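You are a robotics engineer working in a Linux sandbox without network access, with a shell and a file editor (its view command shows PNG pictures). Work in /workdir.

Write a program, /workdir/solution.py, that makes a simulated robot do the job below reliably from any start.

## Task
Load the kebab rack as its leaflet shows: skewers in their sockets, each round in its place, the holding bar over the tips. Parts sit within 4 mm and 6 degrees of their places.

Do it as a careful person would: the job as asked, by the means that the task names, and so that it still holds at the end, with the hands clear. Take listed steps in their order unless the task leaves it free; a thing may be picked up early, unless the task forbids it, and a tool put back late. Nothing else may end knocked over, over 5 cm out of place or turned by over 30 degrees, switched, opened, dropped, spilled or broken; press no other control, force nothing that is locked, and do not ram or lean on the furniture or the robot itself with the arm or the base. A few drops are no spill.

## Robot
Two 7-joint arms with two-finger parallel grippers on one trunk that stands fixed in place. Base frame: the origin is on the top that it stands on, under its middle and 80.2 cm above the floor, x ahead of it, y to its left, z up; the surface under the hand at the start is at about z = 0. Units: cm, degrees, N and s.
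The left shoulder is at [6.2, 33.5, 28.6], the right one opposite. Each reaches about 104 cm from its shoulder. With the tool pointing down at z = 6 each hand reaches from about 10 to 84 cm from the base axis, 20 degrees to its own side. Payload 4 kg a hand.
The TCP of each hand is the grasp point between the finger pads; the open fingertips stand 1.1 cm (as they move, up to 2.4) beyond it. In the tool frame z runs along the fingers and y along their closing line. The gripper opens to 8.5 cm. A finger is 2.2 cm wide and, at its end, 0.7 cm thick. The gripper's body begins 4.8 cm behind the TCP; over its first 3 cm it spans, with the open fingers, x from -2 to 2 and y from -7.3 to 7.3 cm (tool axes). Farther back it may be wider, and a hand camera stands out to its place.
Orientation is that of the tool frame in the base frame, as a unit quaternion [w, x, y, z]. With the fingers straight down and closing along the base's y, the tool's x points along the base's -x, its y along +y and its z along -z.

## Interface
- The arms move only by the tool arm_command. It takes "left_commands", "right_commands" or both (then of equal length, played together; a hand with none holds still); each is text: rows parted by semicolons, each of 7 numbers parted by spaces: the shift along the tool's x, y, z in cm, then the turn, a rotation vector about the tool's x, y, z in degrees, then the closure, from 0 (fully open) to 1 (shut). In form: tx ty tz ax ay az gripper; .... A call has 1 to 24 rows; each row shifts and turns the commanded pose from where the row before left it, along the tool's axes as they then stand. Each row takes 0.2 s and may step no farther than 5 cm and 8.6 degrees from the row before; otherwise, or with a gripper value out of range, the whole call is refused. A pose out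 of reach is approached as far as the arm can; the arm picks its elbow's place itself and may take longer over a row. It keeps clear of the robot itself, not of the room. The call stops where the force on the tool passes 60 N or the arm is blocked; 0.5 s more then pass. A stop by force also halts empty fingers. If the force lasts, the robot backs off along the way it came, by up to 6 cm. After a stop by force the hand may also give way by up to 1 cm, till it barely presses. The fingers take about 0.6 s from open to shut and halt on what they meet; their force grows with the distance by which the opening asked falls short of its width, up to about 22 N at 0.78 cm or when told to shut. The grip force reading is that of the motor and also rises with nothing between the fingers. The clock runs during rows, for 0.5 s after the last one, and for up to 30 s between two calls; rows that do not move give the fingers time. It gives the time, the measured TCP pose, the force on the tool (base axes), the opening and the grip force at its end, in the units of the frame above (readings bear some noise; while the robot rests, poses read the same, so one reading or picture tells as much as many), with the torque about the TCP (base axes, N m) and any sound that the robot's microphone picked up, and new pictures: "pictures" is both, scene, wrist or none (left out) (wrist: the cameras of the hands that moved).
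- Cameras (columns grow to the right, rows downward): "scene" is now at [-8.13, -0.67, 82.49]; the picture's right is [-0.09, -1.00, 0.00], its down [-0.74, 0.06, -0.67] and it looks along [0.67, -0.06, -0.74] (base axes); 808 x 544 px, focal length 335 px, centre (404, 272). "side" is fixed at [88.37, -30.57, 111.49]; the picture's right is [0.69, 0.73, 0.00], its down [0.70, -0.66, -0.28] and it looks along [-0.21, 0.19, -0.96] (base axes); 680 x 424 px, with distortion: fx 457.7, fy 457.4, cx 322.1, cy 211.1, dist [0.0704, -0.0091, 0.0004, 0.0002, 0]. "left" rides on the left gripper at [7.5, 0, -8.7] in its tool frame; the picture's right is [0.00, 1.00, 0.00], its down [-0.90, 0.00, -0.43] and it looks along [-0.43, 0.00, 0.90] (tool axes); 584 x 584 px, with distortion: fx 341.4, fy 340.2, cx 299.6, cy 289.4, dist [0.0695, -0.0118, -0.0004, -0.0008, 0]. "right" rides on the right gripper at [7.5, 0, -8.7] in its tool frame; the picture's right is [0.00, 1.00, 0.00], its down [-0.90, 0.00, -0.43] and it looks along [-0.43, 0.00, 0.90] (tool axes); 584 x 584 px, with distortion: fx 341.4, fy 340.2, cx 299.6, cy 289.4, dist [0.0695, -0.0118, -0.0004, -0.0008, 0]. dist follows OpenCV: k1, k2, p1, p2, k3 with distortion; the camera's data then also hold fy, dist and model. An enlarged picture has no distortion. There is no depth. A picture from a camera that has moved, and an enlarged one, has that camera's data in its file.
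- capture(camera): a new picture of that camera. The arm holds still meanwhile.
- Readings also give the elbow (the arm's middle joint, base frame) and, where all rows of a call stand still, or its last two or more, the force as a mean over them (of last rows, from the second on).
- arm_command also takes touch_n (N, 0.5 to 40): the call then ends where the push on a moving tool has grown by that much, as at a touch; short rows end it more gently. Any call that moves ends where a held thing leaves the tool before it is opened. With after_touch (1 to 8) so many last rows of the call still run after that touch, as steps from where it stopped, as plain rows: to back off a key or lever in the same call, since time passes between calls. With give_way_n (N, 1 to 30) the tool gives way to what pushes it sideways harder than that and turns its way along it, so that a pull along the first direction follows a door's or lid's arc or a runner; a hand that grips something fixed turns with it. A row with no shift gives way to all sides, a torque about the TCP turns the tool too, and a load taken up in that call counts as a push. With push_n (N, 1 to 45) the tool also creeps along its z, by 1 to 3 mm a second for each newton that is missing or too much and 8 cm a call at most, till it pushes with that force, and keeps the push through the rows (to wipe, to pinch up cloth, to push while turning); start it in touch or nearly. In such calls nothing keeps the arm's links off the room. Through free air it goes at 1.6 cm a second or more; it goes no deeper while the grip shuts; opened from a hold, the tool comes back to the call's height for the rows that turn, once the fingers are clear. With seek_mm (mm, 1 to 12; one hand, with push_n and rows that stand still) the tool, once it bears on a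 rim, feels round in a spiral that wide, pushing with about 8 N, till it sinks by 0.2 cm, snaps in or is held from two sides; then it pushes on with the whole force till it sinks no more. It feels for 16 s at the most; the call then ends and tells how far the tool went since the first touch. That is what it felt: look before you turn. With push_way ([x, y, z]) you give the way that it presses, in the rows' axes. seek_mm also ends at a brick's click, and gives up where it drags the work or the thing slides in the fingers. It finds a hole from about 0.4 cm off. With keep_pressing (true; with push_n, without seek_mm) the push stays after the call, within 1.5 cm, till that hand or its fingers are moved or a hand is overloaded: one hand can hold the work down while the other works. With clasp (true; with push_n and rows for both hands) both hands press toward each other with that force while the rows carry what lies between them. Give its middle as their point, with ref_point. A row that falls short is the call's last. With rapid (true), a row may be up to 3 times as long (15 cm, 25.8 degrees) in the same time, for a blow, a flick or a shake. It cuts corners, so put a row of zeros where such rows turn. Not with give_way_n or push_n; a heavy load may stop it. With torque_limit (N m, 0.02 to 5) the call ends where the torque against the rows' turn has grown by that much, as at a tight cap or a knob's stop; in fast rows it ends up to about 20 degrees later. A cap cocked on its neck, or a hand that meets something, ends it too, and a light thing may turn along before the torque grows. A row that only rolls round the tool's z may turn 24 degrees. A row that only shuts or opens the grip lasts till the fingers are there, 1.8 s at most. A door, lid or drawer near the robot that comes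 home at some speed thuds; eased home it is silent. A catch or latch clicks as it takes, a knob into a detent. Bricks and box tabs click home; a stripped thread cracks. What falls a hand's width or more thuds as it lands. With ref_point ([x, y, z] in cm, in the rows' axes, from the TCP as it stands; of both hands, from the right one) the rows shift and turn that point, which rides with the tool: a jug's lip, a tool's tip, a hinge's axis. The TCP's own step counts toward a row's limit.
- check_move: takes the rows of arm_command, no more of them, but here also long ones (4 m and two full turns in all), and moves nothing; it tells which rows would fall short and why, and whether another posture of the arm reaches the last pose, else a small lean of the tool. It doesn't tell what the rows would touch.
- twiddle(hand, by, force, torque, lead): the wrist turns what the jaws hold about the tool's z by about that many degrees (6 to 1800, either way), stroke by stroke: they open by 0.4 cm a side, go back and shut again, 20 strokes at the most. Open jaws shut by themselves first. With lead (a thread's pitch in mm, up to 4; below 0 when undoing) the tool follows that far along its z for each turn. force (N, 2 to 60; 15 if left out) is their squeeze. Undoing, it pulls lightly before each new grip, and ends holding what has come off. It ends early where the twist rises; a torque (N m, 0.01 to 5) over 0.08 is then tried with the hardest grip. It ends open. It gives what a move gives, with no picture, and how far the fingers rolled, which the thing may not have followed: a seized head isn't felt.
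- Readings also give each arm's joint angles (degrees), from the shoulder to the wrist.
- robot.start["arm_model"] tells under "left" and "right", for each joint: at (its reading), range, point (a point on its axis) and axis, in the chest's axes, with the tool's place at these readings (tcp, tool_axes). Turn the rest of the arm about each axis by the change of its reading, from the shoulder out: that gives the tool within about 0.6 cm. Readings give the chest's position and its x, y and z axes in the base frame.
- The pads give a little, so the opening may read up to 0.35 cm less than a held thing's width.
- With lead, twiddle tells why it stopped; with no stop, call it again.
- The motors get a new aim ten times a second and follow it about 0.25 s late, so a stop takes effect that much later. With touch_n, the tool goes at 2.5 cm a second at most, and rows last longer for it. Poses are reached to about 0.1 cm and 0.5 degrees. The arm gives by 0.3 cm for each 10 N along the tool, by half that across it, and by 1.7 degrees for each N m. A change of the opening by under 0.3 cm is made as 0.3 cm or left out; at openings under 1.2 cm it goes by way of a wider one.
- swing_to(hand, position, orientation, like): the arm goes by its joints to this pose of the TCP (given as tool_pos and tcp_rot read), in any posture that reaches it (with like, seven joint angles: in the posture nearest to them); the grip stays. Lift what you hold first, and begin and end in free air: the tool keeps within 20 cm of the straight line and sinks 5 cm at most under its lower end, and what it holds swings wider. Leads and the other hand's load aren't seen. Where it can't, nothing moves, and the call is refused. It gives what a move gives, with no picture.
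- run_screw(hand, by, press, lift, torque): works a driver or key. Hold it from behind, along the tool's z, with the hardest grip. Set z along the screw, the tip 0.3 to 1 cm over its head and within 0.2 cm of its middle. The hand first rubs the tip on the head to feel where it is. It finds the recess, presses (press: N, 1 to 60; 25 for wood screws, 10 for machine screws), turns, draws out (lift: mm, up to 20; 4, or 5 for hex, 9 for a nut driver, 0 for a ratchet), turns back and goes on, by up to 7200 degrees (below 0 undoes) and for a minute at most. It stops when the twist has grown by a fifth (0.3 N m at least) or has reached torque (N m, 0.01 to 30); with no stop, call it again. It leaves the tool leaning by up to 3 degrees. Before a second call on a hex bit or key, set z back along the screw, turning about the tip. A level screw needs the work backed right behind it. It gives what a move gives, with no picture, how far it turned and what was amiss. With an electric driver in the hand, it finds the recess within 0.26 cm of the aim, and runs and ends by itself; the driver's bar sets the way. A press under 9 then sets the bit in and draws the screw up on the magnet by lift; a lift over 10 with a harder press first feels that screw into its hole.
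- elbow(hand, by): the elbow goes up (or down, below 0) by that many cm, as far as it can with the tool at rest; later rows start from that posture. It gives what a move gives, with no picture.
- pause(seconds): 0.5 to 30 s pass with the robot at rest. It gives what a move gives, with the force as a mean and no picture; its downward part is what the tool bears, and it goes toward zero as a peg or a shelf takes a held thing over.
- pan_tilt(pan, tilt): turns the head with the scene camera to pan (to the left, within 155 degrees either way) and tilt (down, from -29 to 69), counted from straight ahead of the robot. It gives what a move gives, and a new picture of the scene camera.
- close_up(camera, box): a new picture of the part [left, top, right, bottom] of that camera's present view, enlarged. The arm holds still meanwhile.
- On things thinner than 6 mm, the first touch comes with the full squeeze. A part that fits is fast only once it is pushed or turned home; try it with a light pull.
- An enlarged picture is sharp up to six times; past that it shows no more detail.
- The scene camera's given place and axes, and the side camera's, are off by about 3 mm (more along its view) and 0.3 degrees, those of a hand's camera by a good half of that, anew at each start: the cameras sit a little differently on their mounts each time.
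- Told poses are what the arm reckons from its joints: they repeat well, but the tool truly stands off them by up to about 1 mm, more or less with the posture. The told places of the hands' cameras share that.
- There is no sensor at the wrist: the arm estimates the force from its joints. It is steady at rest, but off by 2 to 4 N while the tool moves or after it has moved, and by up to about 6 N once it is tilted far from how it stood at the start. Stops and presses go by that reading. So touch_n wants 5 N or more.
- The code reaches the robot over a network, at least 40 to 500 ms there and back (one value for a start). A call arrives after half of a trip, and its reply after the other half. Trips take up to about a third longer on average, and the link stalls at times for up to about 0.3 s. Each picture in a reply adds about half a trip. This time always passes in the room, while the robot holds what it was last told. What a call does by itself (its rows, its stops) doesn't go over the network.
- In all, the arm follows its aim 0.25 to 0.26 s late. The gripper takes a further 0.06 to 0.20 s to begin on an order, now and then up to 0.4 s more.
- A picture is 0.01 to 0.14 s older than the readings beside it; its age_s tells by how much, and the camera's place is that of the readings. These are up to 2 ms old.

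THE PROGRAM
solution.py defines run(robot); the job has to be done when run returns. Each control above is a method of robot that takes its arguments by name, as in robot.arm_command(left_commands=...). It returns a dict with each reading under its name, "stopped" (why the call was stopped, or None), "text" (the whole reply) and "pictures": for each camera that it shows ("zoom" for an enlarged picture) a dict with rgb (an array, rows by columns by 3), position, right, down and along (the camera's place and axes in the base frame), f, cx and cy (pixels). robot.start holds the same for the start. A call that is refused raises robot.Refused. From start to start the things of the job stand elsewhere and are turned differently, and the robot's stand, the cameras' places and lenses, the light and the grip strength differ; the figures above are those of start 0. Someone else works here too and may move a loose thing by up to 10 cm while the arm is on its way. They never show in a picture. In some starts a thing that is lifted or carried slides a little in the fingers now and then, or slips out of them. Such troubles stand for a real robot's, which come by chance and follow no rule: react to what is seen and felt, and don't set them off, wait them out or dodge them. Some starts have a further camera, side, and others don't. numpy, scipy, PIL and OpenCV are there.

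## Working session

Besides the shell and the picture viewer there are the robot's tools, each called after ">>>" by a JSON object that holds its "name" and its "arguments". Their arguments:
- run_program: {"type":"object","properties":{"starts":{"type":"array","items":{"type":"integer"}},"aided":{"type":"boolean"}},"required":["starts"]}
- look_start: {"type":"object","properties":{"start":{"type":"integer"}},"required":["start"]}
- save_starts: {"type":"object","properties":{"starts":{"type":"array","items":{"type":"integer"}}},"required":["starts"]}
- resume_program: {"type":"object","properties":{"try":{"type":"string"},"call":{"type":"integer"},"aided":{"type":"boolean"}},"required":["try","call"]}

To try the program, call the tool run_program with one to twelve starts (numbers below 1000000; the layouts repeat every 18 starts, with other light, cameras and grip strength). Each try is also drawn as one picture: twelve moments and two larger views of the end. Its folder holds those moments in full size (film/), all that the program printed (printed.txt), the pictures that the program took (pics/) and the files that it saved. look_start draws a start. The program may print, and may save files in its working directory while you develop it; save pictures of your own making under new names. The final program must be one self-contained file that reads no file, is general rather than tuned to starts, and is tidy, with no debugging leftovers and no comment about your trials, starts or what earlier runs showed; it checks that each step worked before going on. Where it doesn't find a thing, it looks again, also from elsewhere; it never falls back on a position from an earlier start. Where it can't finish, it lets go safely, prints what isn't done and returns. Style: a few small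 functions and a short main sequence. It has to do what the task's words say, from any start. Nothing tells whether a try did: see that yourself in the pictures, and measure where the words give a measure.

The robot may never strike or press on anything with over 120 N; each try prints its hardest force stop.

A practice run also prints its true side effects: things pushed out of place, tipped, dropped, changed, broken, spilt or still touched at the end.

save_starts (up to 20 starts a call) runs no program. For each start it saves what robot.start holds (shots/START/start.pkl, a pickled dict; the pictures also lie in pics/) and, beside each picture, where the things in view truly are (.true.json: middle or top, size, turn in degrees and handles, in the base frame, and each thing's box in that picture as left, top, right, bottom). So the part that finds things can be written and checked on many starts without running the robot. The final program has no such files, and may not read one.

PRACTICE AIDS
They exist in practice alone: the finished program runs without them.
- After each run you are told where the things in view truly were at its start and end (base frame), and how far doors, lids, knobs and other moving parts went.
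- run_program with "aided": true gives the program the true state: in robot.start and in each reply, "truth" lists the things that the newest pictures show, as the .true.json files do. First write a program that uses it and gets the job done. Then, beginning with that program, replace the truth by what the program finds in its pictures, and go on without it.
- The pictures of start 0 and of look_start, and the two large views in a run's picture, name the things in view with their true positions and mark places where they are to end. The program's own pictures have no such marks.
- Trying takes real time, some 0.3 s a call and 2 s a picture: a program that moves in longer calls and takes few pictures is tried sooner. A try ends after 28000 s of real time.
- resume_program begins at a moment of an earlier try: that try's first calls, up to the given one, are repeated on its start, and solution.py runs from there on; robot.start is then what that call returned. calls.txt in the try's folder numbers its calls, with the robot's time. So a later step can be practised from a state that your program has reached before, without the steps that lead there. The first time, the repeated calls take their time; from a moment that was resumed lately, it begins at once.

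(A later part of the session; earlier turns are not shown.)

```bash
cd /workdir && cat src/c_arm.py src/d_bench.py
```

```text
def facing(heading, lean=0.0):
    """Fingers down, the camera on the side of heading, and the fingertips swung that way by lean."""
    return spin(heading) @ frame(turn=(0, -lean, 0)) @ frame(turn=(180, 0, 0))


class Arm:
    """One arm: pose is that of its tool, load the thing that it holds, in the tool frame."""

    UPPER, FORE, HAND = 42.1, 31.4, 31.0
    ELBOW_UP = [-14, 10, 0, 85, 0, 85, 44]

    def __init__(self, robot, name):
        self.robot, self.name, self.side = robot, name, 1 if name == "left" else -1
        self.shoulder = np.add(robot.start["chest position"], robot.start["arm_model"][name]["point"][1])
        self.home = frame((40, 46 * self.side, 38)) @ facing(-30 * self.side)
        self.width, self.load, self.grey = 8.5, None, white(robot, name)
        self.read(robot.start)

    def read(self, reply):
        self.pose = frame(reply[self.name + "_tool_pos"])
        self.pose[:3, :3] = Rotation.from_quat(np.roll(reply[self.name + "_tcp_rot"], -1)).as_matrix()
        self.opening = reply[self.name + "_opening"]
        return reply

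    def ease(self, tool):
        """Degrees left to the nearest joint's end at this pose, with the elbow up; below 0 out of reach."""
        wrist = tool[:3, 3] - self.HAND * tool[:3, 2] - self.shoulder
        span = np.linalg.norm(wrist)
        if not 24.5 < span < self.UPPER + self.FORE:
            return -1.0
        bend = np.degrees(np.arccos((span ** 2 - self.UPPER ** 2 - self.FORE ** 2) / (2 * self.UPPER * self.FORE)))
        dip = np.arccos((span ** 2 + self.FORE ** 2 - self.UPPER ** 2) / (2 * span * self.FORE))
        fore = np.cos(dip) * wrist / span - np.sin(dip) * unit(UP - wrist * wrist[2] / span ** 2)
        pitch = np.degrees(np.arccos(fore @ tool[:3, 2]))
        roll = np.degrees(np.arccos(np.clip(-unit(np.cross(fore, tool[:3, 2])) @ tool[:3, 1], -1, 1)))
        return min(bend - 12, 145 - bend, 117 - pitch, pitch - 10, (165 - roll) / 2)

    def heading(self, tool):
        """The tool's heading, counted so that a turn from one heading to another never passes the wrist's stop."""
        out = azimuth(tool[:3, 3] - self.HAND * tool[:3, 2] - self.shoulder)
        return out + wrap(azimuth(tool[:3, 1]) + 90 - out)

    def path(self, goals, step):
        """Poses along straight lines from the tool through the goals."""
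        poses = [self.pose]
        for b in goals:
            a = poses[-1]
            heading, swing, shift = self.heading(a), self.heading(b) - self.heading(a), b[:3, 3] - a[:3, 3]
            tip = turn_of(between(spin(-heading) @ a, spin(-heading - swing) @ b))
            count = int(max(np.linalg.norm(shift) / step, (abs(swing) + np.linalg.norm(tip)) / 7.5)) + 1
            poses += [frame(a[:3, 3] + t * shift) @ spin(t * swing) @ frame(-a[:3, 3]) @ a @ frame(turn=t * tip)
                      for t in np.arange(1, count + 1) / count] + [b]
        return poses

    def go(self, *goals, step=3.0, **options):
        """Moves through the goals; tells whether it got there. A load that has left the fingers is forgotten."""
        poses, closure = self.path(goals, step)[:-1], 1 - self.width / 8.5
        rows = [" ".join(f"{value:.4f}" for value in (*move[:3, 3], *turn_of(move), closure))
                for move in map(between, poses, poses[1:])]
        for i in range(0, len(rows), 24):
            reply = self.read(self.robot.arm_command(**{self.name + "_commands": "; ".join(rows[i:i + 24])}, **options))
            if self.load and self.opening < 0.5 * THICKNESS[self.load.kind]:
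                self.load = None
            if reply["stopped"] or np.linalg.norm((poses[min(i + 24, len(rows))] - self.pose)[:3, 3]) > 1.5:
                return False
        return True

    def jaws(self, width):
        self.width, self.load = width, None
        self.go(self.pose)

    def rise(self, height):
        """Goes straight up toward that height, as far as the arm reaches with ease."""
        tops = [raised(self.pose, by) for by in np.arange(height - self.pose[2, 3], 0, -1.0)]
        for top in [top for top in tops if self.ease(top) > 4][:1]:
            self.go(top, step=2.0)

    def go_home(self):
        """Goes up and swings to the place where the arm waits, in its usual posture."""
        self.rise(40)
        quaternion = np.roll(Rotation.from_matrix(self.home[:3, :3]).as_quat(), 1).tolist()
        self.read(self.robot.swing_to(hand=self.name, position=self.home[:3, 3].tolist(), orientation=quaternion,
                                      like=self.ELBOW_UP))

    def look(self, box=None):
        reply = self.robot.close_up(camera=self.name, box=box) if box else self.robot.capture(camera=self.name)
        hiding = [(hand_shape(self.opening - 0.15 * (self.opening > 1))[:9], self.pose)]
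        return View(reply["pictures"]["zoom" if box else self.name], self.grey, hiding)


class Bench:
    """What is known of the table: the board, the rack with what is on it, the loose things, and the room left free."""

    def __init__(self, robot):
        self.robot, self.arms = robot, [Arm(robot, "left"), Arm(robot, "right")]
        self.board = self.rack = self.last_stop = None
        self.loaded, self.loose, self.fixtures = list(SHAPES["rack"]), [], []
        self.wanted, self.doubted, self.bumps = Counter(kind for kind, _ in SLOTS), [], []
        self.setbacks, self.dice = 0, np.random.default_rng(0)

    def whim(self):
        """A factor for a choice's merit: 1 at first, and more at random after setbacks, so that other ways are tried."""
        return self.dice.uniform(0.8 ** self.setbacks, 1)

    def missing(self):
        return self.wanted - Counter(kind for kind, _ in self.loose)

    def nearest(self, kind):
        """The loose thing of this kind that lies nearest to the rack; after many setbacks, any."""
        things = [thing for thing in self.loose if thing.kind == kind]
        if not things:
            raise Mishap(f"no {kind} is in sight")
        return min(things, key=lambda thing: apart(thing.pose, self.rack) * self.whim())

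    def note(self, kind, pose):
        """Takes note of a loose thing, which can't lie lower than the floor."""
        body = apply(pose, surface(SHAPES[kind]))
        self.loose.append(Thing(kind, raised(pose, max(0, self.floor(body).min() - body[:, 2].min()))))
        return self.loose[-1]

    def forget(self, thing):
        self.loose = [other for other in self.loose if other is not thing]

    def add(self, kind, slot):
        """Notes that a thing now sits in this slot of the rack."""
        _, y, z = slot[:3, 3]
        self.loaded += [tuple(np.add(prism, (0, y, 0, 0, 0, z, z))) for prism in SHAPES[kind]]
        self.wanted[kind] -= 1
        self.doubted, self.bumps, self.setbacks = [], [], 0

    def lose_rack(self):
        """The rack has to be found anew; till then, the place where it was is kept clear of."""
        self.bumps.append(apply(self.rack, surface(self.loaded)))
        self.rack = None

    def obstacles(self, arm, near, reach, but=None):
        """Points on all that stands within reach of the pose near, other than this arm and the thing but."""
        things = [(resting(*thing), thing.pose) for thing in self.loose if thing is not but]
        things += [(hand_shape(8.5), other.home) for other in self.arms if other is not arm]
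        things += [] if self.rack is None else [(self.loaded, self.rack)]
        points = np.vstack(self.fixtures + self.bumps + [apply(pose, surface(shape)) for shape, pose in things])
        return points[np.linalg.norm(points[:, :2] - near[:2, 3], axis=1) < reach]

    def floor(self, points, margin=0.0):
        """The height of the table, the board (taken wider by the margin) or the tray under each point."""
        def over(pose, half):
            return pose is not None and np.all(abs(apply(np.linalg.inv(pose), points)[:, :2]) < half, 1)

        return np.maximum(BOARD_Z * over(self.board, self.half + margin), TRAY_Z * over(self.rack, (6, 15)))

    def over_floor(self, tool, width):
        """The tool's pose, raised as far as it takes to keep the hand off the floor."""
        points = apply(tool, corners(hand_shape(width)))
        return raised(tool, max(0, (self.floor(points, 2) + 0.15 - points[:, 2]).max()))

    def leeway(self, arm, near, reach, width):
        """A function that tells how well a pose of the tool keeps clear of things and the joints' ends; 1 is plenty."""
        points, shapes = self.obstacles(arm, near, reach + 32), [(hand_shape(width), np.eye(4))]
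        shapes += [(SHAPES[arm.load.kind], arm.load.pose)] if arm.load else []
        tree = cKDTree(points)

        def margin(tool):
            close = points[tree.query_ball_point(apply(tool, (0, 0, -14)), 26)]
            return min(1, arm.ease(tool) / 10, *(distance(shape, tool @ pose, close).min(initial=9) / 2 for shape, pose in shapes))

        return margin

    def way(self, arm, goal):
        """The shortest of some ways to the goal that keeps the hand and its load in reach and clear of everything."""
        line, across = arm.path([goal], 1.0), unit(np.cross(UP, (goal - arm.pose)[:3, 3]))
        margin = self.leeway(arm, line[len(line) // 2], apart(arm.pose, goal) / 2, max(arm.width, arm.opening))
        ends = [(end[:3, 3], margin(end) - 0.15) for end in (arm.pose, goal)]

        def length(way):
            return np.linalg.norm(np.diff([pose[:3, 3] for pose in (arm.pose, *way)], axis=0), axis=1).sum()

        def clear(tool, least):
            return margin(tool) > min(least, *(there + np.linalg.norm(tool[:3, 3] - end) / 20 for end, there in ends))

        ways = [[frame(side * across + max(0, top - pose[2, 3]) * UP) @ pose for pose in (line[i], line[-1 - j])] + [goal]
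                for i, j in product((0, len(line) // 4, len(line) // 2 - 1), repeat=2)
                for top in (0, 17, 21, 24, 28, 33) for side in (0, -6, 6)]
        for least, way in product((0.85, 0.25), sorted(ways, key=length)) if margin(goal) > 0 else ():
            if all(clear(tool, least) for tool in arm.path(way, 1.5)):
                return way

    def travel(self, arm, goal):
        """Takes the hand and its load to the goal; where it doesn't get there, it sets out once more from its home."""
        self.park(but=arm)
        load = arm.load
        for _ in range(2):
            way = self.way(arm, goal)
            if way and arm.go(*way) and arm.load is load:
                self.last_stop = goal[:3, 3]
                return
            self.last_stop = arm.pose[:3, 3]
            if arm.load is not load:
                raise Mishap(f"the {load.kind} has left the fingers")
            arm.go_home()
        raise Mishap("the hand did not get there")

    def park(self, but=None):
        for arm in self.arms:
            if arm is not but and np.linalg.norm((arm.pose - arm.home)[:3, 3]) > 2:
                arm.go(*self.way(arm, arm.home) or [arm.pose])
                arm.go_home()


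def head_view(robot, box=None):
    reply = robot.close_up(camera="scene", box=box) if box else robot.capture(camera="scene")
    return View(reply["pictures"]["zoom" if box else "scene"], white(robot, "scene"))


def look_twice(bench, arm, tool, width):
    """A view from this pose of the tool, where the hand ends, and one from beside it."""
    arm.width, views = width, []
    margin = bench.leeway(arm, tool, 0, width)
    beside = max((raised(tool @ frame((0, side, 0)), up) for up in (1, 5) for side in (-7, 7)),
                 key=lambda pose: margin(pose) - apart(pose, arm.pose) / 100)
    for pose in (beside, tool):
        bench.travel(arm, pose)
        views.insert(0, arm.look())
    return views


def look_down(bench, point):
    """Two views of the board about that point, by the hand that gets best above it."""
    options, inward = [], unit((bench.board[:3, 3] - point) * (1 - UP))
    for arm in bench.arms:
        margin = bench.leeway(arm, frame(point), 25, 8.5)
        for heading, off in product(range(0, 360, 20), (0, 6, 12)):
            tool = frame(point * (1 - UP) + off * inward + 24 * UP) @ facing(heading, 25) @ frame((-10, 0, -3))
            effort = off + apart(tool, arm.pose) / 20 + abs(arm.heading(tool) - arm.heading(arm.pose)) / 30
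            options.append((min(arm.ease(tool), 35) * bench.whim() + 50 * margin(tool) - effort, arm, tool))
    return look_twice(bench, *max(options, key=first)[1:], 8.5)


def outward(pose):
    """The same pose, or its half turn: the one whose x points away from the robot."""
    return pose @ spin(180 * (pose[:2, 0] @ pose[:2, 3] < 0))


def distinct(matches, known=()):
    """The poses of the matches, the best first, without those that repeat a better or a known one."""
    poses = list(known)
    for _, pose in sorted(matches, key=first, reverse=True):
        if all(apart(pose, other) > 2.5 for other in poses):
            poses.append(pose)
    return poses[len(known):]


def find_board(bench):
    """Finds the blue board; its frame has y along it and x away from the robot."""
    places = grid(60, 90, 0.5) + [65, 0, BOARD_Z]
    for pan in (None, 0, 45, -45):
        if pan is not None:
            bench.robot.pan_tilt(pan=pan, tilt=48)
        view = head_view(bench.robot)
        blue = np.uint8(view.sample(view.masks["board"], view.project(places)) > 0.5).reshape(241, -1)
        _, labels = cv2.connectedComponents(cv2.morphologyEx(blue, cv2.MORPH_OPEN, np.ones((5, 5))))
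        patch = places[labels.ravel() == np.bincount(labels.ravel(), blue.ravel()).argmax()]
        centre, size, angle = cv2.minAreaRect(np.float32(patch[:, :2]))
        if 80 < max(size) < 100 and 32 < min(size) < 42 and view.shows(patch, ()).all():
            bench.board = outward(frame((*centre, 0), (angle + 90 * (size[0] > size[1])) * UP))
            bench.half = np.sort(size) / 2
            return note_clutter(bench, view)
    raise Mishap("the board is not in sight")


def note_clutter(bench, view):
    """Whatever isn't bare table behind the board, the leaflet above all, is kept clear of, as is the room off its ends."""
    points = apply(bench.board, [(-bench.half[0] - back, y, z) for back in range(2, 30, 2) for y in range(-60, 61, 2)
                                 for z in range(1, 26, 2) if z < 2 * back])
    bare = cv2.erode(cv2.medianBlur(view.masks["wood"] + view.masks["board"], 3), np.ones((3, 3)))
    walls = [(x, side * (bench.half[1] + 14), z) for x in range(-6, 20, 3) for side in (-1, 1) for z in range(3, 60, 4)]
    bench.fixtures += [points[view.sample(bare, view.project(points)) < 0.5], apply(bench.board, walls)]


def find_rack(bench, sights, places):
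    """Finds the rack in these sights, and then again from close by."""
    for rough in (outward(pose) for views in sights for pose in distinct(spot(views, "rack", attitudes("rack"), places))):
        views, turns = look_down(bench, rough[:3, 3]), [spin(azimuth(rough[:3, 0]) + turn) for turn in (0, -2, 2, -4, 4)]
        _, rack = locate(views, "rack", turns, rough[:3, 3], 2.5)
        score, rack = fit(views, bench.loaded, rack, slack("rack", rack))
        if score > SURE["rack"]:
            bench.rack, bench.bumps = rack, []
            return


def refresh(bench, views, near, reach):
    """Measures the rack, and the loose things within reach of that point, anew in a hand's views."""
    if bench.rack is not None and views[0].shows(apply(bench.rack, grid(5, 14, 2)), ()).mean() > 0.6:
        score, rack = fit(views, bench.loaded, bench.rack, slack("rack", bench.rack))
        bench.rack = rack if score > SURE["rack"] else bench.rack
    for thing in [thing for thing in bench.loose if apart(thing.pose, frame(near)) < reach]:
        score, pose = relocate(views, *thing, 2)
        if score > SURE[thing.kind]:
            bench.forget(thing)
            bench.note(thing.kind, pose)


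def sightings(bench):
    """Batches of sights of the board: from where a hand last was, from the head, then from the hands all along it."""
    def from_above(point):
        views = look_down(bench, point)
        refresh(bench, views, point, 30)
        known = [(resting(*thing), thing.pose) for thing in bench.loose]
        for view, (shape, pose) in product(views, known + [([*bench.loaded, WALL], bench.rack)] * (bench.rack is not None)):
            view.discount(shape, pose)
        return [views]

    if bench.last_stop is not None:
        yield from_above(bench.last_stop)
    else:
        whole = head_view(bench.robot)
        yield [[head_view(bench.robot, whole.box(apply(bench.board, corners([block(-24, 20, y - 26, y + 26, 0, 7)]))))]
               for y in np.array([0, -0.62, 0.62]) * bench.half[1]]
    for x, y in ((0.3, 0), (0, -0.7), (0, 0.7), (-0.7, 0.35), (-0.7, -0.35)):
        yield from_above(apply(bench.board, (*bench.half * (x, y), 0)))


def survey(bench, kinds):
    """Finds the rack and the missing things of these kinds, looking from more places while any are not found."""
    places, doubted = apply(bench.board, grid(*(bench.half + 22), 0.5)), []
    places = places[cKDTree(bench.fixtures[0]).query(places + 2 * UP)[0] > 2]
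    for sights in sightings(bench):
        stereo = len(sights[0]) > 1
        within = places[bench.floor(places, 22 if stereo else 3) > 0]
        if bench.rack is None:
            find_rack(bench, sights, within)
        for kind in set(kinds) & set(bench.missing()):
            poses = attitudes(kind)[:1 if kind == "skewer" and not stereo else None]
            matches = [found for views in sights for found in spot(views, kind, poses, within)]
            for pose in distinct(matches, [thing.pose for thing in bench.loose if thing.kind == kind]):
                if any(apart(pose, other) < 2 for other in bench.doubted):
                    doubted.append(Thing(kind, pose))
                elif bench.missing()[kind]:
                    bench.note(kind, pose)
        if bench.rack is not None and not set(kinds) & set(bench.missing()):
            return
    bench.loose += doubted[:1]
    if bench.rack is None:
        raise Mishap("the rack is not in sight")


def review(bench, views, thing):
    """Measures a loose thing and what is round it anew in a hand's views; gives that thing as it now lies."""
    near = thing.pose[:3, 3]
    bench.forget(thing)
    refresh(bench, views, near, 12)
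    for view in views:
        view.hiding.append((bench.loaded, bench.rack))
    levels = dict.fromkeys(bench.floor(np.vstack([near, near + grid(3, 3, 3)])))
    poses = [raised(pose, level - BOARD_Z) for level in levels for pose in attitudes(thing.kind)]
    score, pose = max(locate(views, thing.kind, poses, near, 3), match(views, *thing), key=first)
    if score < SURE[thing.kind]:
        bench.doubted.append(thing.pose)
        raise Mishap(f"the {thing.kind} is not where it was")
    return bench.note(thing.kind, pose)


def seated(bench, views, kind, slot):
    """Whether the views show a thing of this kind in this slot of the rack; one that is stuck above it counts as loose."""
    for view in views:
        view.hiding.append((bench.loaded, bench.rack))
    score, pose = fit(views, SHAPES[kind], bench.rack @ slot, slack(kind, slot))
    shown, home = score > 0.7 * SURE[kind], np.linalg.norm((pose - bench.rack @ slot)[:3, 3]) < 0.8
    if shown and not home and kind == "bar":
        bench.note(kind, pose)
    return shown and home
```

```bash
cd /workdir && cat src/e_steps.py
```

```text
def grip_of(kind, place, lean):
    """The tool's pose in the frame of the thing that it grips at this place along it and with this lean."""
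    return frame((0, place, 0) if kind == "bar" else place * UP) @ facing(90, lean) @ frame(-HANDLING[kind].pad * UP)


def hovers(kind, tool, goal):
    """Where the tool stops over the goal, ahead and to the robot's side of it, so that its camera sees load and goal."""
    how, (ahead, left) = HANDLING[kind], spin(azimuth(tool[:3, 1]) + 90)[:3, :2].T
    return [frame(x * ahead - np.copysign(y, left @ tool[:3, 3]) * left) @ raised(tool, how.hover - goal[2, 3])
            for x, y in how.asides]


def comfort(bench, arm, tools, room):
    """Up to about 1, the more so with joints and hand far from their limits; below 0 where it won't do."""
    ease = min(map(arm.ease, tools))
    return (min((ease - 3) / 25, (room - 0.25) / 1.5, 1) + ease / 500 * (ease > 3 and room > 0.25)) * bench.whim()


def grasps(bench, arm, thing, grip):
    """The comfort of each way to take the thing with this grip, and the turn of the thing's frame that goes with it."""
    how, points = HANDLING[thing.kind], bench.obstacles(arm, thing.pose, 30, but=thing)
    for flip, angle in product((0,) if thing.kind == "skewer" else (0, 180), how.angles):
        twist = frame(turn=(0, flip, 0)) @ spin(angle)
        tool = thing.pose @ twist @ grip
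        if tool[2, 2] < -0.5 and abs(tool[2, 1]) < 0.5 and arm.ease(tool) > 0:
            lifted = bench.over_floor(tool, how.width)
            room = min(distance(hand_shape(how.width), raised(lifted, by), points).min(initial=9) for by in (0, 3))
            askew, shallow = abs(tool[2, 1]), (lifted - tool)[2, 3] / (2.4 - how.pad)
            yield comfort(bench, arm, [lifted, raised(lifted, LOOK)], room) * max(0, 1 - 2 * askew - shallow ** 2), twist


def seats(bench, arm, kind, grip, goal, slide=0):
    """The comfort of each way to bring a gripped thing to the goal, its turn there, and how far above it to let go."""
    how, points = HANDLING[kind], bench.obstacles(arm, goal, 30)
    for angle in how.angles:
        tool = goal @ spin(angle) @ grip
        for drop in np.arange(0, slide + 0.01, 0.4) if tool[2, 2] < -0.5 and abs(tool[2, 1]) < 0.1 and arm.ease(tool) > 0 else ():
            room = distance(hand_shape(how.width - 0.7), raised(tool, drop), points).min(initial=9)
            if room > 0.6:
                tools = [tool, *hovers(kind, tool, goal), raised(tool, how.hover - goal[2, 3])]
                yield comfort(bench, arm, tools, room + slide) * (1 - drop / 10), spin(angle), drop
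                break


def free_spots(bench, kind, near):
    """Some poses in which a thing can be put down on the open board, the nearest to the pose near first."""
    points, shape = bench.obstacles(None, bench.board, 70), [tube(2, -2, 2)] if kind in ROUNDS else SHAPES[kind]
    turns = {"skewer": range(0, 360, 45), "bar": (0, 45, 90, 135)}.get(kind, [0])
    spots = sorted((bench.board @ frame(spot) for spot in grid(*(bench.half - 6), 5)), key=lambda spot: apart(spot, near))
    poses = (spot @ spin(turn) @ HANDLING[kind].lying for spot in spots for turn in turns)
    return islice((pose for pose in poses if distance(shape, pose, points).min(initial=9) > 3
                   and (bench.floor(apply(pose, corners(shape)), -3) == BOARD_Z).all()), 8 * len(turns))


def best_plan(bench, thing, goal, grips, direct):
    """The best way to take the thing to the goal with one of these grips, or None."""
    options = []
    for arm, (rank, hold) in product(bench.arms, enumerate(grips)):
        grip, slide = grip_of(thing.kind, *hold), 6 * (direct and thing.kind in ROUNDS)
        ease, twist = max(grasps(bench, arm, thing, grip), key=first, default=(0, None))
        for seat, turn, drop in seats(bench, arm, thing.kind, grip, goal, slide) if ease > 0 else ():
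            score = min(ease, seat) + 0.3 * (ease + seat) - 0.3 * rank / len(grips) - apart(thing.pose, arm.home) / 150
            if seat > 0:
                options.append((score, Plan(arm, thing, twist, grip, between(bench.rack, goal) @ turn, drop, direct, min(ease, seat))))
    return max(options, key=first, default=(0, None))[1]


def detour(bench, thing, goal=None):
    """A way to move the thing onto the open board, to a spot from where it can well be taken to the goal; or None."""
    how, options = HANDLING[thing.kind], [(0, None)]
    grips = [hold for hold in how.grips + how.odd_grips
             if any(ease > 0 for arm in bench.arms for ease, _ in grasps(bench, arm, thing, grip_of(thing.kind, *hold)))]
    for spot in free_spots(bench, thing.kind, thing.pose) if grips else ():
        plan = best_plan(bench, thing, spot, grips, False)
        onward = plan and (plan if goal is None else best_plan(bench, Thing(thing.kind, spot), goal, how.grips, True))
        if onward:
            options.append((plan.comfort + onward.comfort, plan))
            if onward.comfort > 0.7 and len(options) > 4:
                break
    return max(options, key=first)[1]


def make_plan(bench, thing, slot):
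    """A way to take the thing to its slot; else to a better spot; else to move a neighbour out of its way; else None."""
    goal, body = bench.rack @ slot, apply(thing.pose, surface(SHAPES[thing.kind]))
    neighbours = [other for other in bench.loose if other is not thing and other.kind != "skewer"
                  and distance(SHAPES[other.kind], other.pose, body).min() < 3]
    return (best_plan(bench, thing, goal, HANDLING[thing.kind].grips, True) or detour(bench, thing, goal)
            or next(filter(None, (detour(bench, other) for other in neighbours)), None))


def shifts(bench, thing):
    """The shifts that a thing is free to make, each after its merit: how well the fingers get round the thing then."""
    (kind, pose), how = thing, HANDLING[thing.kind]
    points, grips = bench.obstacles(None, pose, 30), [grip_of(kind, *hold) for hold in (how.grips + how.odd_grips)[::2]]
    for far, way in product((3, 8), range(0, 360, 45)):
        shift = far * spin(azimuth(pose[:3, 0]) + way)[:3, 0]
        poses = [frame(share * shift) @ pose for share in np.linspace(0, 1, 5)]
        rooms = [distance(SHAPES[kind], there, points).min(initial=9) for there in poses]
        if min(rooms) > min(0, rooms[0]) - 0.2 and bench.floor(poses[-1][None, :3, 3], -2) > 0:
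            moved = Thing(kind, poses[-1])
            eases = [ease for arm, grip in product(bench.arms, grips) for ease, _ in grasps(bench, arm, moved, grip)]
            yield max(eases, default=-9) + min(rooms[-1], 5) / 5, shift


def aim(bench, plan):
    """Looks at the thing from above. Gives it as it lies and the turn to take it with; None if the plan no longer fits."""
    arm, (kind, pose) = plan.arm, plan.thing
    views = look_twice(bench, arm, raised(pose @ plan.twist @ plan.grip, LOOK), HANDLING[kind].width)
    thing = review(bench, views, plan.thing)
    swings = [(np.linalg.norm(turn_of(between(arm.pose, thing.pose @ twist @ plan.grip))), twist)
              for ease, twist in grasps(bench, arm, thing, plan.grip) if ease > 0]
    swing, twist = min(swings, key=first, default=(180, None))
    return thing, twist if swing < 15 else None


def lift(bench, arm, free):
    """Draws the load straight up; one that is free to move aside is first drawn out from under what overhangs it."""
    kind, margin = arm.load.kind, bench.leeway(arm, arm.pose, 0, arm.opening)
    starts = [frame(shift + 0.2 * UP) @ arm.pose for shift in grid(1.5 * free, 1.5 * free, 0.75)]
    start = max(starts, key=lambda tool: min(0.15, *(margin(raised(tool, by)) for by in range(5))) - apart(tool, arm.pose) / 100)
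    if not arm.go(start, raised(start, 4), step=1.0) or not arm.load:
        raise Mishap(f"the {kind} did not come up")


def pick(bench, plan):
    """Takes the thing; tells whether it did. If it lies otherwise than planned, it only notes that."""
    (thing, twist), arm, how = aim(bench, plan), plan.arm, HANDLING[plan.thing.kind]
    if twist is None:
        return False
    kind, pose = thing
    tool = bench.over_floor(pose @ twist @ plan.grip, how.width)
    if not (arm.go(raised(tool, LOOK - 1), raised(tool, how.near)) and arm.go(tool, touch_n=8)):
        bench.bumps.append(apply(arm.pose, [(0, side * (how.width / 2 + 0.4), 2.4) for side in (-1, 1)]))
        raise Mishap(f"the fingers met something beside the {kind}")
    score, now = fit([arm.look()], resting(kind, pose), pose, slack(kind, pose))
    bench.forget(thing)
    if score < 0.6 * SURE[kind] or apart(now, pose) > 0.7:
        raise Mishap(f"the {kind} has moved")
    arm.jaws(0)
    if abs(arm.opening - THICKNESS[kind]) > 0.1 * THICKNESS[kind] + 0.1:
        arm.jaws(how.width)
        bench.doubted.append(pose)
        raise Mishap(f"the fingers missed the {kind}")
    bench.fixtures += [apply(pose, surface([prism])) for prism in resting(kind, pose)[len(SHAPES[kind]):]]
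    arm.load = Thing(kind, between(arm.pose, pose @ twist))
    lift(bench, arm, free=pose[2, 3] < 5 and (pose[2, 2] < 0.9 or kind != "skewer"))
    return True


def gauge(arm, view):
    """Measures how the load sits between the fingers."""
    kind, pose = arm.load.kind, arm.pose @ arm.load.pose
    if kind != "bar":
        view = arm.look(view.box(apply(pose, corners(SHAPES[kind])[:, None] + grid(0.7, 0.7, 1.4)).reshape(-1, 3)))
    score, pose = max((fit([view], SHAPES[kind], pose, play(kind) * wider, tries=30) for wider in (1, 2.5)), key=first)
    if score < 0.5 * SURE[kind]:
        raise Mishap(f"the {kind} can't be made out in the fingers")
    arm.load = Thing(kind, between(arm.pose, fit([view], HOLE, pose, FINE)[1] if kind in ROUNDS else pose))


def sight(bench, arm, goal):
    """Measures the load and the rack with one camera, so that its errors cancel; gives the goal as it then stands."""
    kind, views = arm.load.kind, []
    for tool in hovers(kind, bench.rack @ goal @ np.linalg.inv(arm.load.pose), goal):
        bench.travel(arm, tool)
        views.append((arm.look(), arm.pose))
    gauge(arm, views[-1][0])
    for view, tool in views:
        view.hiding.append((SHAPES[kind], tool @ arm.load.pose))
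    views = list(map(first, views))
    score, rack = fit(views, bench.loaded, bench.rack, slack("rack", bench.rack))
    if score < 0.7 * SURE["rack"]:
        bench.lose_rack()
        raise Mishap("the rack is not where it was")
    bench.rack, top = rack, HANDLING[kind].entry - 3
    mates = [prism for prism in bench.loaded if prism[6] > top and (kind == "bar" or abs(prism[1] - goal[1, 3]) < 1)]
    return fit(views, mates, rack, FINE)[1] @ goal


def lower(arm, goal, drop, wider):
    """Feels the load down onto the goal, trying all round it; tells whether it is on, or has left the fingers."""
    kind, grip = arm.load.kind, np.linalg.inv(arm.load.pose)
    how, toward = HANDLING[kind], azimuth((goal @ grip)[:3, 1]) + 90 + 30 * wider - azimuth(goal[:3, 0])
    ring = [frame(how.give * (1 + 0.8 * wider) * spin(toward + angle)[:3, 0]) for angle in (0, 180, 60, 240, 120, 300)]
    height = how.entry + 0.6

    def reach(miss, level, **options):
        return arm.load and arm.go(raised(goal @ miss @ grip, level - goal[2, 3]), **options)

    clear = reach(np.eye(4), height + 1.1)
    for miss in (np.eye(4), *(spin(turn) for turn in (0.8, -0.8) if kind == "bar"), *ring):
        if not (clear and reach(miss, height, step=0.5, touch_n=9)):
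            break
        if reach(miss, how.bite, step=0.2, touch_n=7):
            reach(miss, goal[2, 3] + drop + 0.1, step=0.5, touch_n=7)
            return True
        height = min(how.entry, arm.pose[2, 3] - grip[2, 3] + 0.2) + 0.6
        clear = reach(miss, height + 0.2, step=0.7)
    return not arm.load


def place(bench, plan, slot):
    """Brings the load into its slot, lets go and checks that it sits there."""
    arm, kind, how = plan.arm, plan.thing.kind, HANDLING[plan.thing.kind]
    for wider in range(1 if kind in ROUNDS else 3):
        if lower(arm, sight(bench, arm, plan.goal), plan.drop, wider):
            arm.jaws(how.width - 0.7)
        arm.rise(how.hover + plan.grip[2, 3])
        if not arm.load:
            break
    if arm.load or not seated(bench, [arm.look()], kind, slot):
        raise Mishap(f"the {kind} does not sit in its place")


def put_down(bench, arm, goal):
    """Sets the load down on the board at the goal."""
    kind = arm.load.kind
    tool = bench.over_floor(goal @ np.linalg.inv(arm.load.pose), HANDLING[kind].width)
    bench.travel(arm, raised(tool, 5))
    arm.go(tool, touch_n=6)
    arm.jaws(HANDLING[kind].width)
    arm.rise(tool[2, 3] + LOOK)
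    bench.note(kind, goal)


def nudge(bench, thing):
    """Pushes a thing that the fingers can't get round toward the open, with the shut fingertips."""
    thing = review(bench, look_down(bench, thing.pose[:3, 3]), thing)
    bench.forget(thing)
    body, options = apply(thing.pose, surface(SHAPES[thing.kind])), []
    middle = body.mean(0) * (1 - UP)
    for (merit, shift), arm in product(shifts(bench, thing), bench.arms):
        way, margin = unit(shift), bench.leeway(arm, thing.pose, 25, 0)
        rear = ((body - middle) @ way)[abs(np.cross(body - middle, way)[:, 2]) < 1.5].min()
        for turn, lean in product(range(0, 360, 90), (0, 20, 40)):
            tips = frame(middle + (rear - 2.1) * way) @ facing(azimuth(way) + turn, lean)
            tool = bench.over_floor(tips @ frame(-2.4 * UP), 0)
            room = min(margin(frame(by) @ tool) for by in (5 * UP, 0 * UP, shift / 2, shift + way))
            if room > 0.1 and distance(hand_shape(0), tool, body).min() > 0.3:
                options.append((merit + room * bench.whim() - lean / 400, arm, tool, shift + way))
    if not options:
        raise Mishap(f"the {thing.kind} is out of reach")
    _, arm, tool, stroke = max(options, key=first)
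    arm.width = 0
    bench.travel(arm, raised(tool, 5))
    arm.go(tool, touch_n=8)
    arm.go(raised(arm.pose, 0.1), frame(stroke) @ raised(arm.pose, 0.1), step=0.5, touch_n=12)
    arm.go(frame(0.5 * (UP - unit(stroke))) @ arm.pose)
    arm.rise(tool[2, 3] + LOOK)
    bench.last_stop = middle + stroke


def let_go(bench):
    """Frees both hands: they go up, and a load goes onto the board."""
    for arm in bench.arms:
        arm.rise(19)
        if arm.load:
            kind, grip = arm.load.kind, np.linalg.inv(arm.load.pose)
            goals = [(ease, spot @ turn) for spot in free_spots(bench, kind, arm.pose)
                     for ease, turn, _ in seats(bench, arm, kind, grip, spot)]
            if not goals:
                raise Mishap(f"there is no room to put the {kind} down")
            put_down(bench, arm, max(goals, key=first)[1])


def fell_in(bench, kind, slot):
    """Whether a thing that was lost over its slot sits in it after all."""
    if bench.rack is None or apart(frame(bench.last_stop), bench.rack @ slot) > 10:
        return False
    views = look_down(bench, apply(bench.rack @ slot, (-10, 0, 0)))
    refresh(bench, views, bench.last_stop, 0)
    return seated(bench, views, kind, slot)


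def fill(bench, kind, slot):
    """Fills one slot of the rack; after a mishap it takes stock and tries again."""
    for _ in range(12):
        try:
            let_go(bench)
            if bench.missing()[kind] and fell_in(bench, kind, slot):
                return bench.add(kind, slot)
            if bench.missing()[kind] or bench.rack is None:
                survey(bench, [kind])
            thing = bench.nearest(kind)
            plan = make_plan(bench, thing, slot)
            if plan is None:
                nudge(bench, thing)
            elif pick(bench, plan):
                if plan.direct:
                    place(bench, plan, slot)
                    return bench.add(kind, slot)
                put_down(bench, plan.arm, bench.rack @ plan.goal)
        except Mishap as mishap:
            print(f"Trying again: {mishap}.")
            bench.setbacks += 1
    raise Mishap(f"the {kind} could not be placed")


def run(robot):
    bench, to_do = Bench(robot), list(SLOTS)
    try:
        for arm in bench.arms:
            arm.go_home()
        find_board(bench)
        survey(bench, bench.wanted)
        while to_do:
            fill(bench, *to_do[0])
            to_do.pop(0)
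        bench.park()
        print("The rack is loaded.")
    except (Mishap, robot.Refused) as trouble:
        print(f"Stopped, as {trouble}. Not placed:", ", ".join(kind for kind, _ in to_do) or "nothing")
        with suppress(Mishap, robot.Refused):
            let_go(bench)
            bench.park()
```

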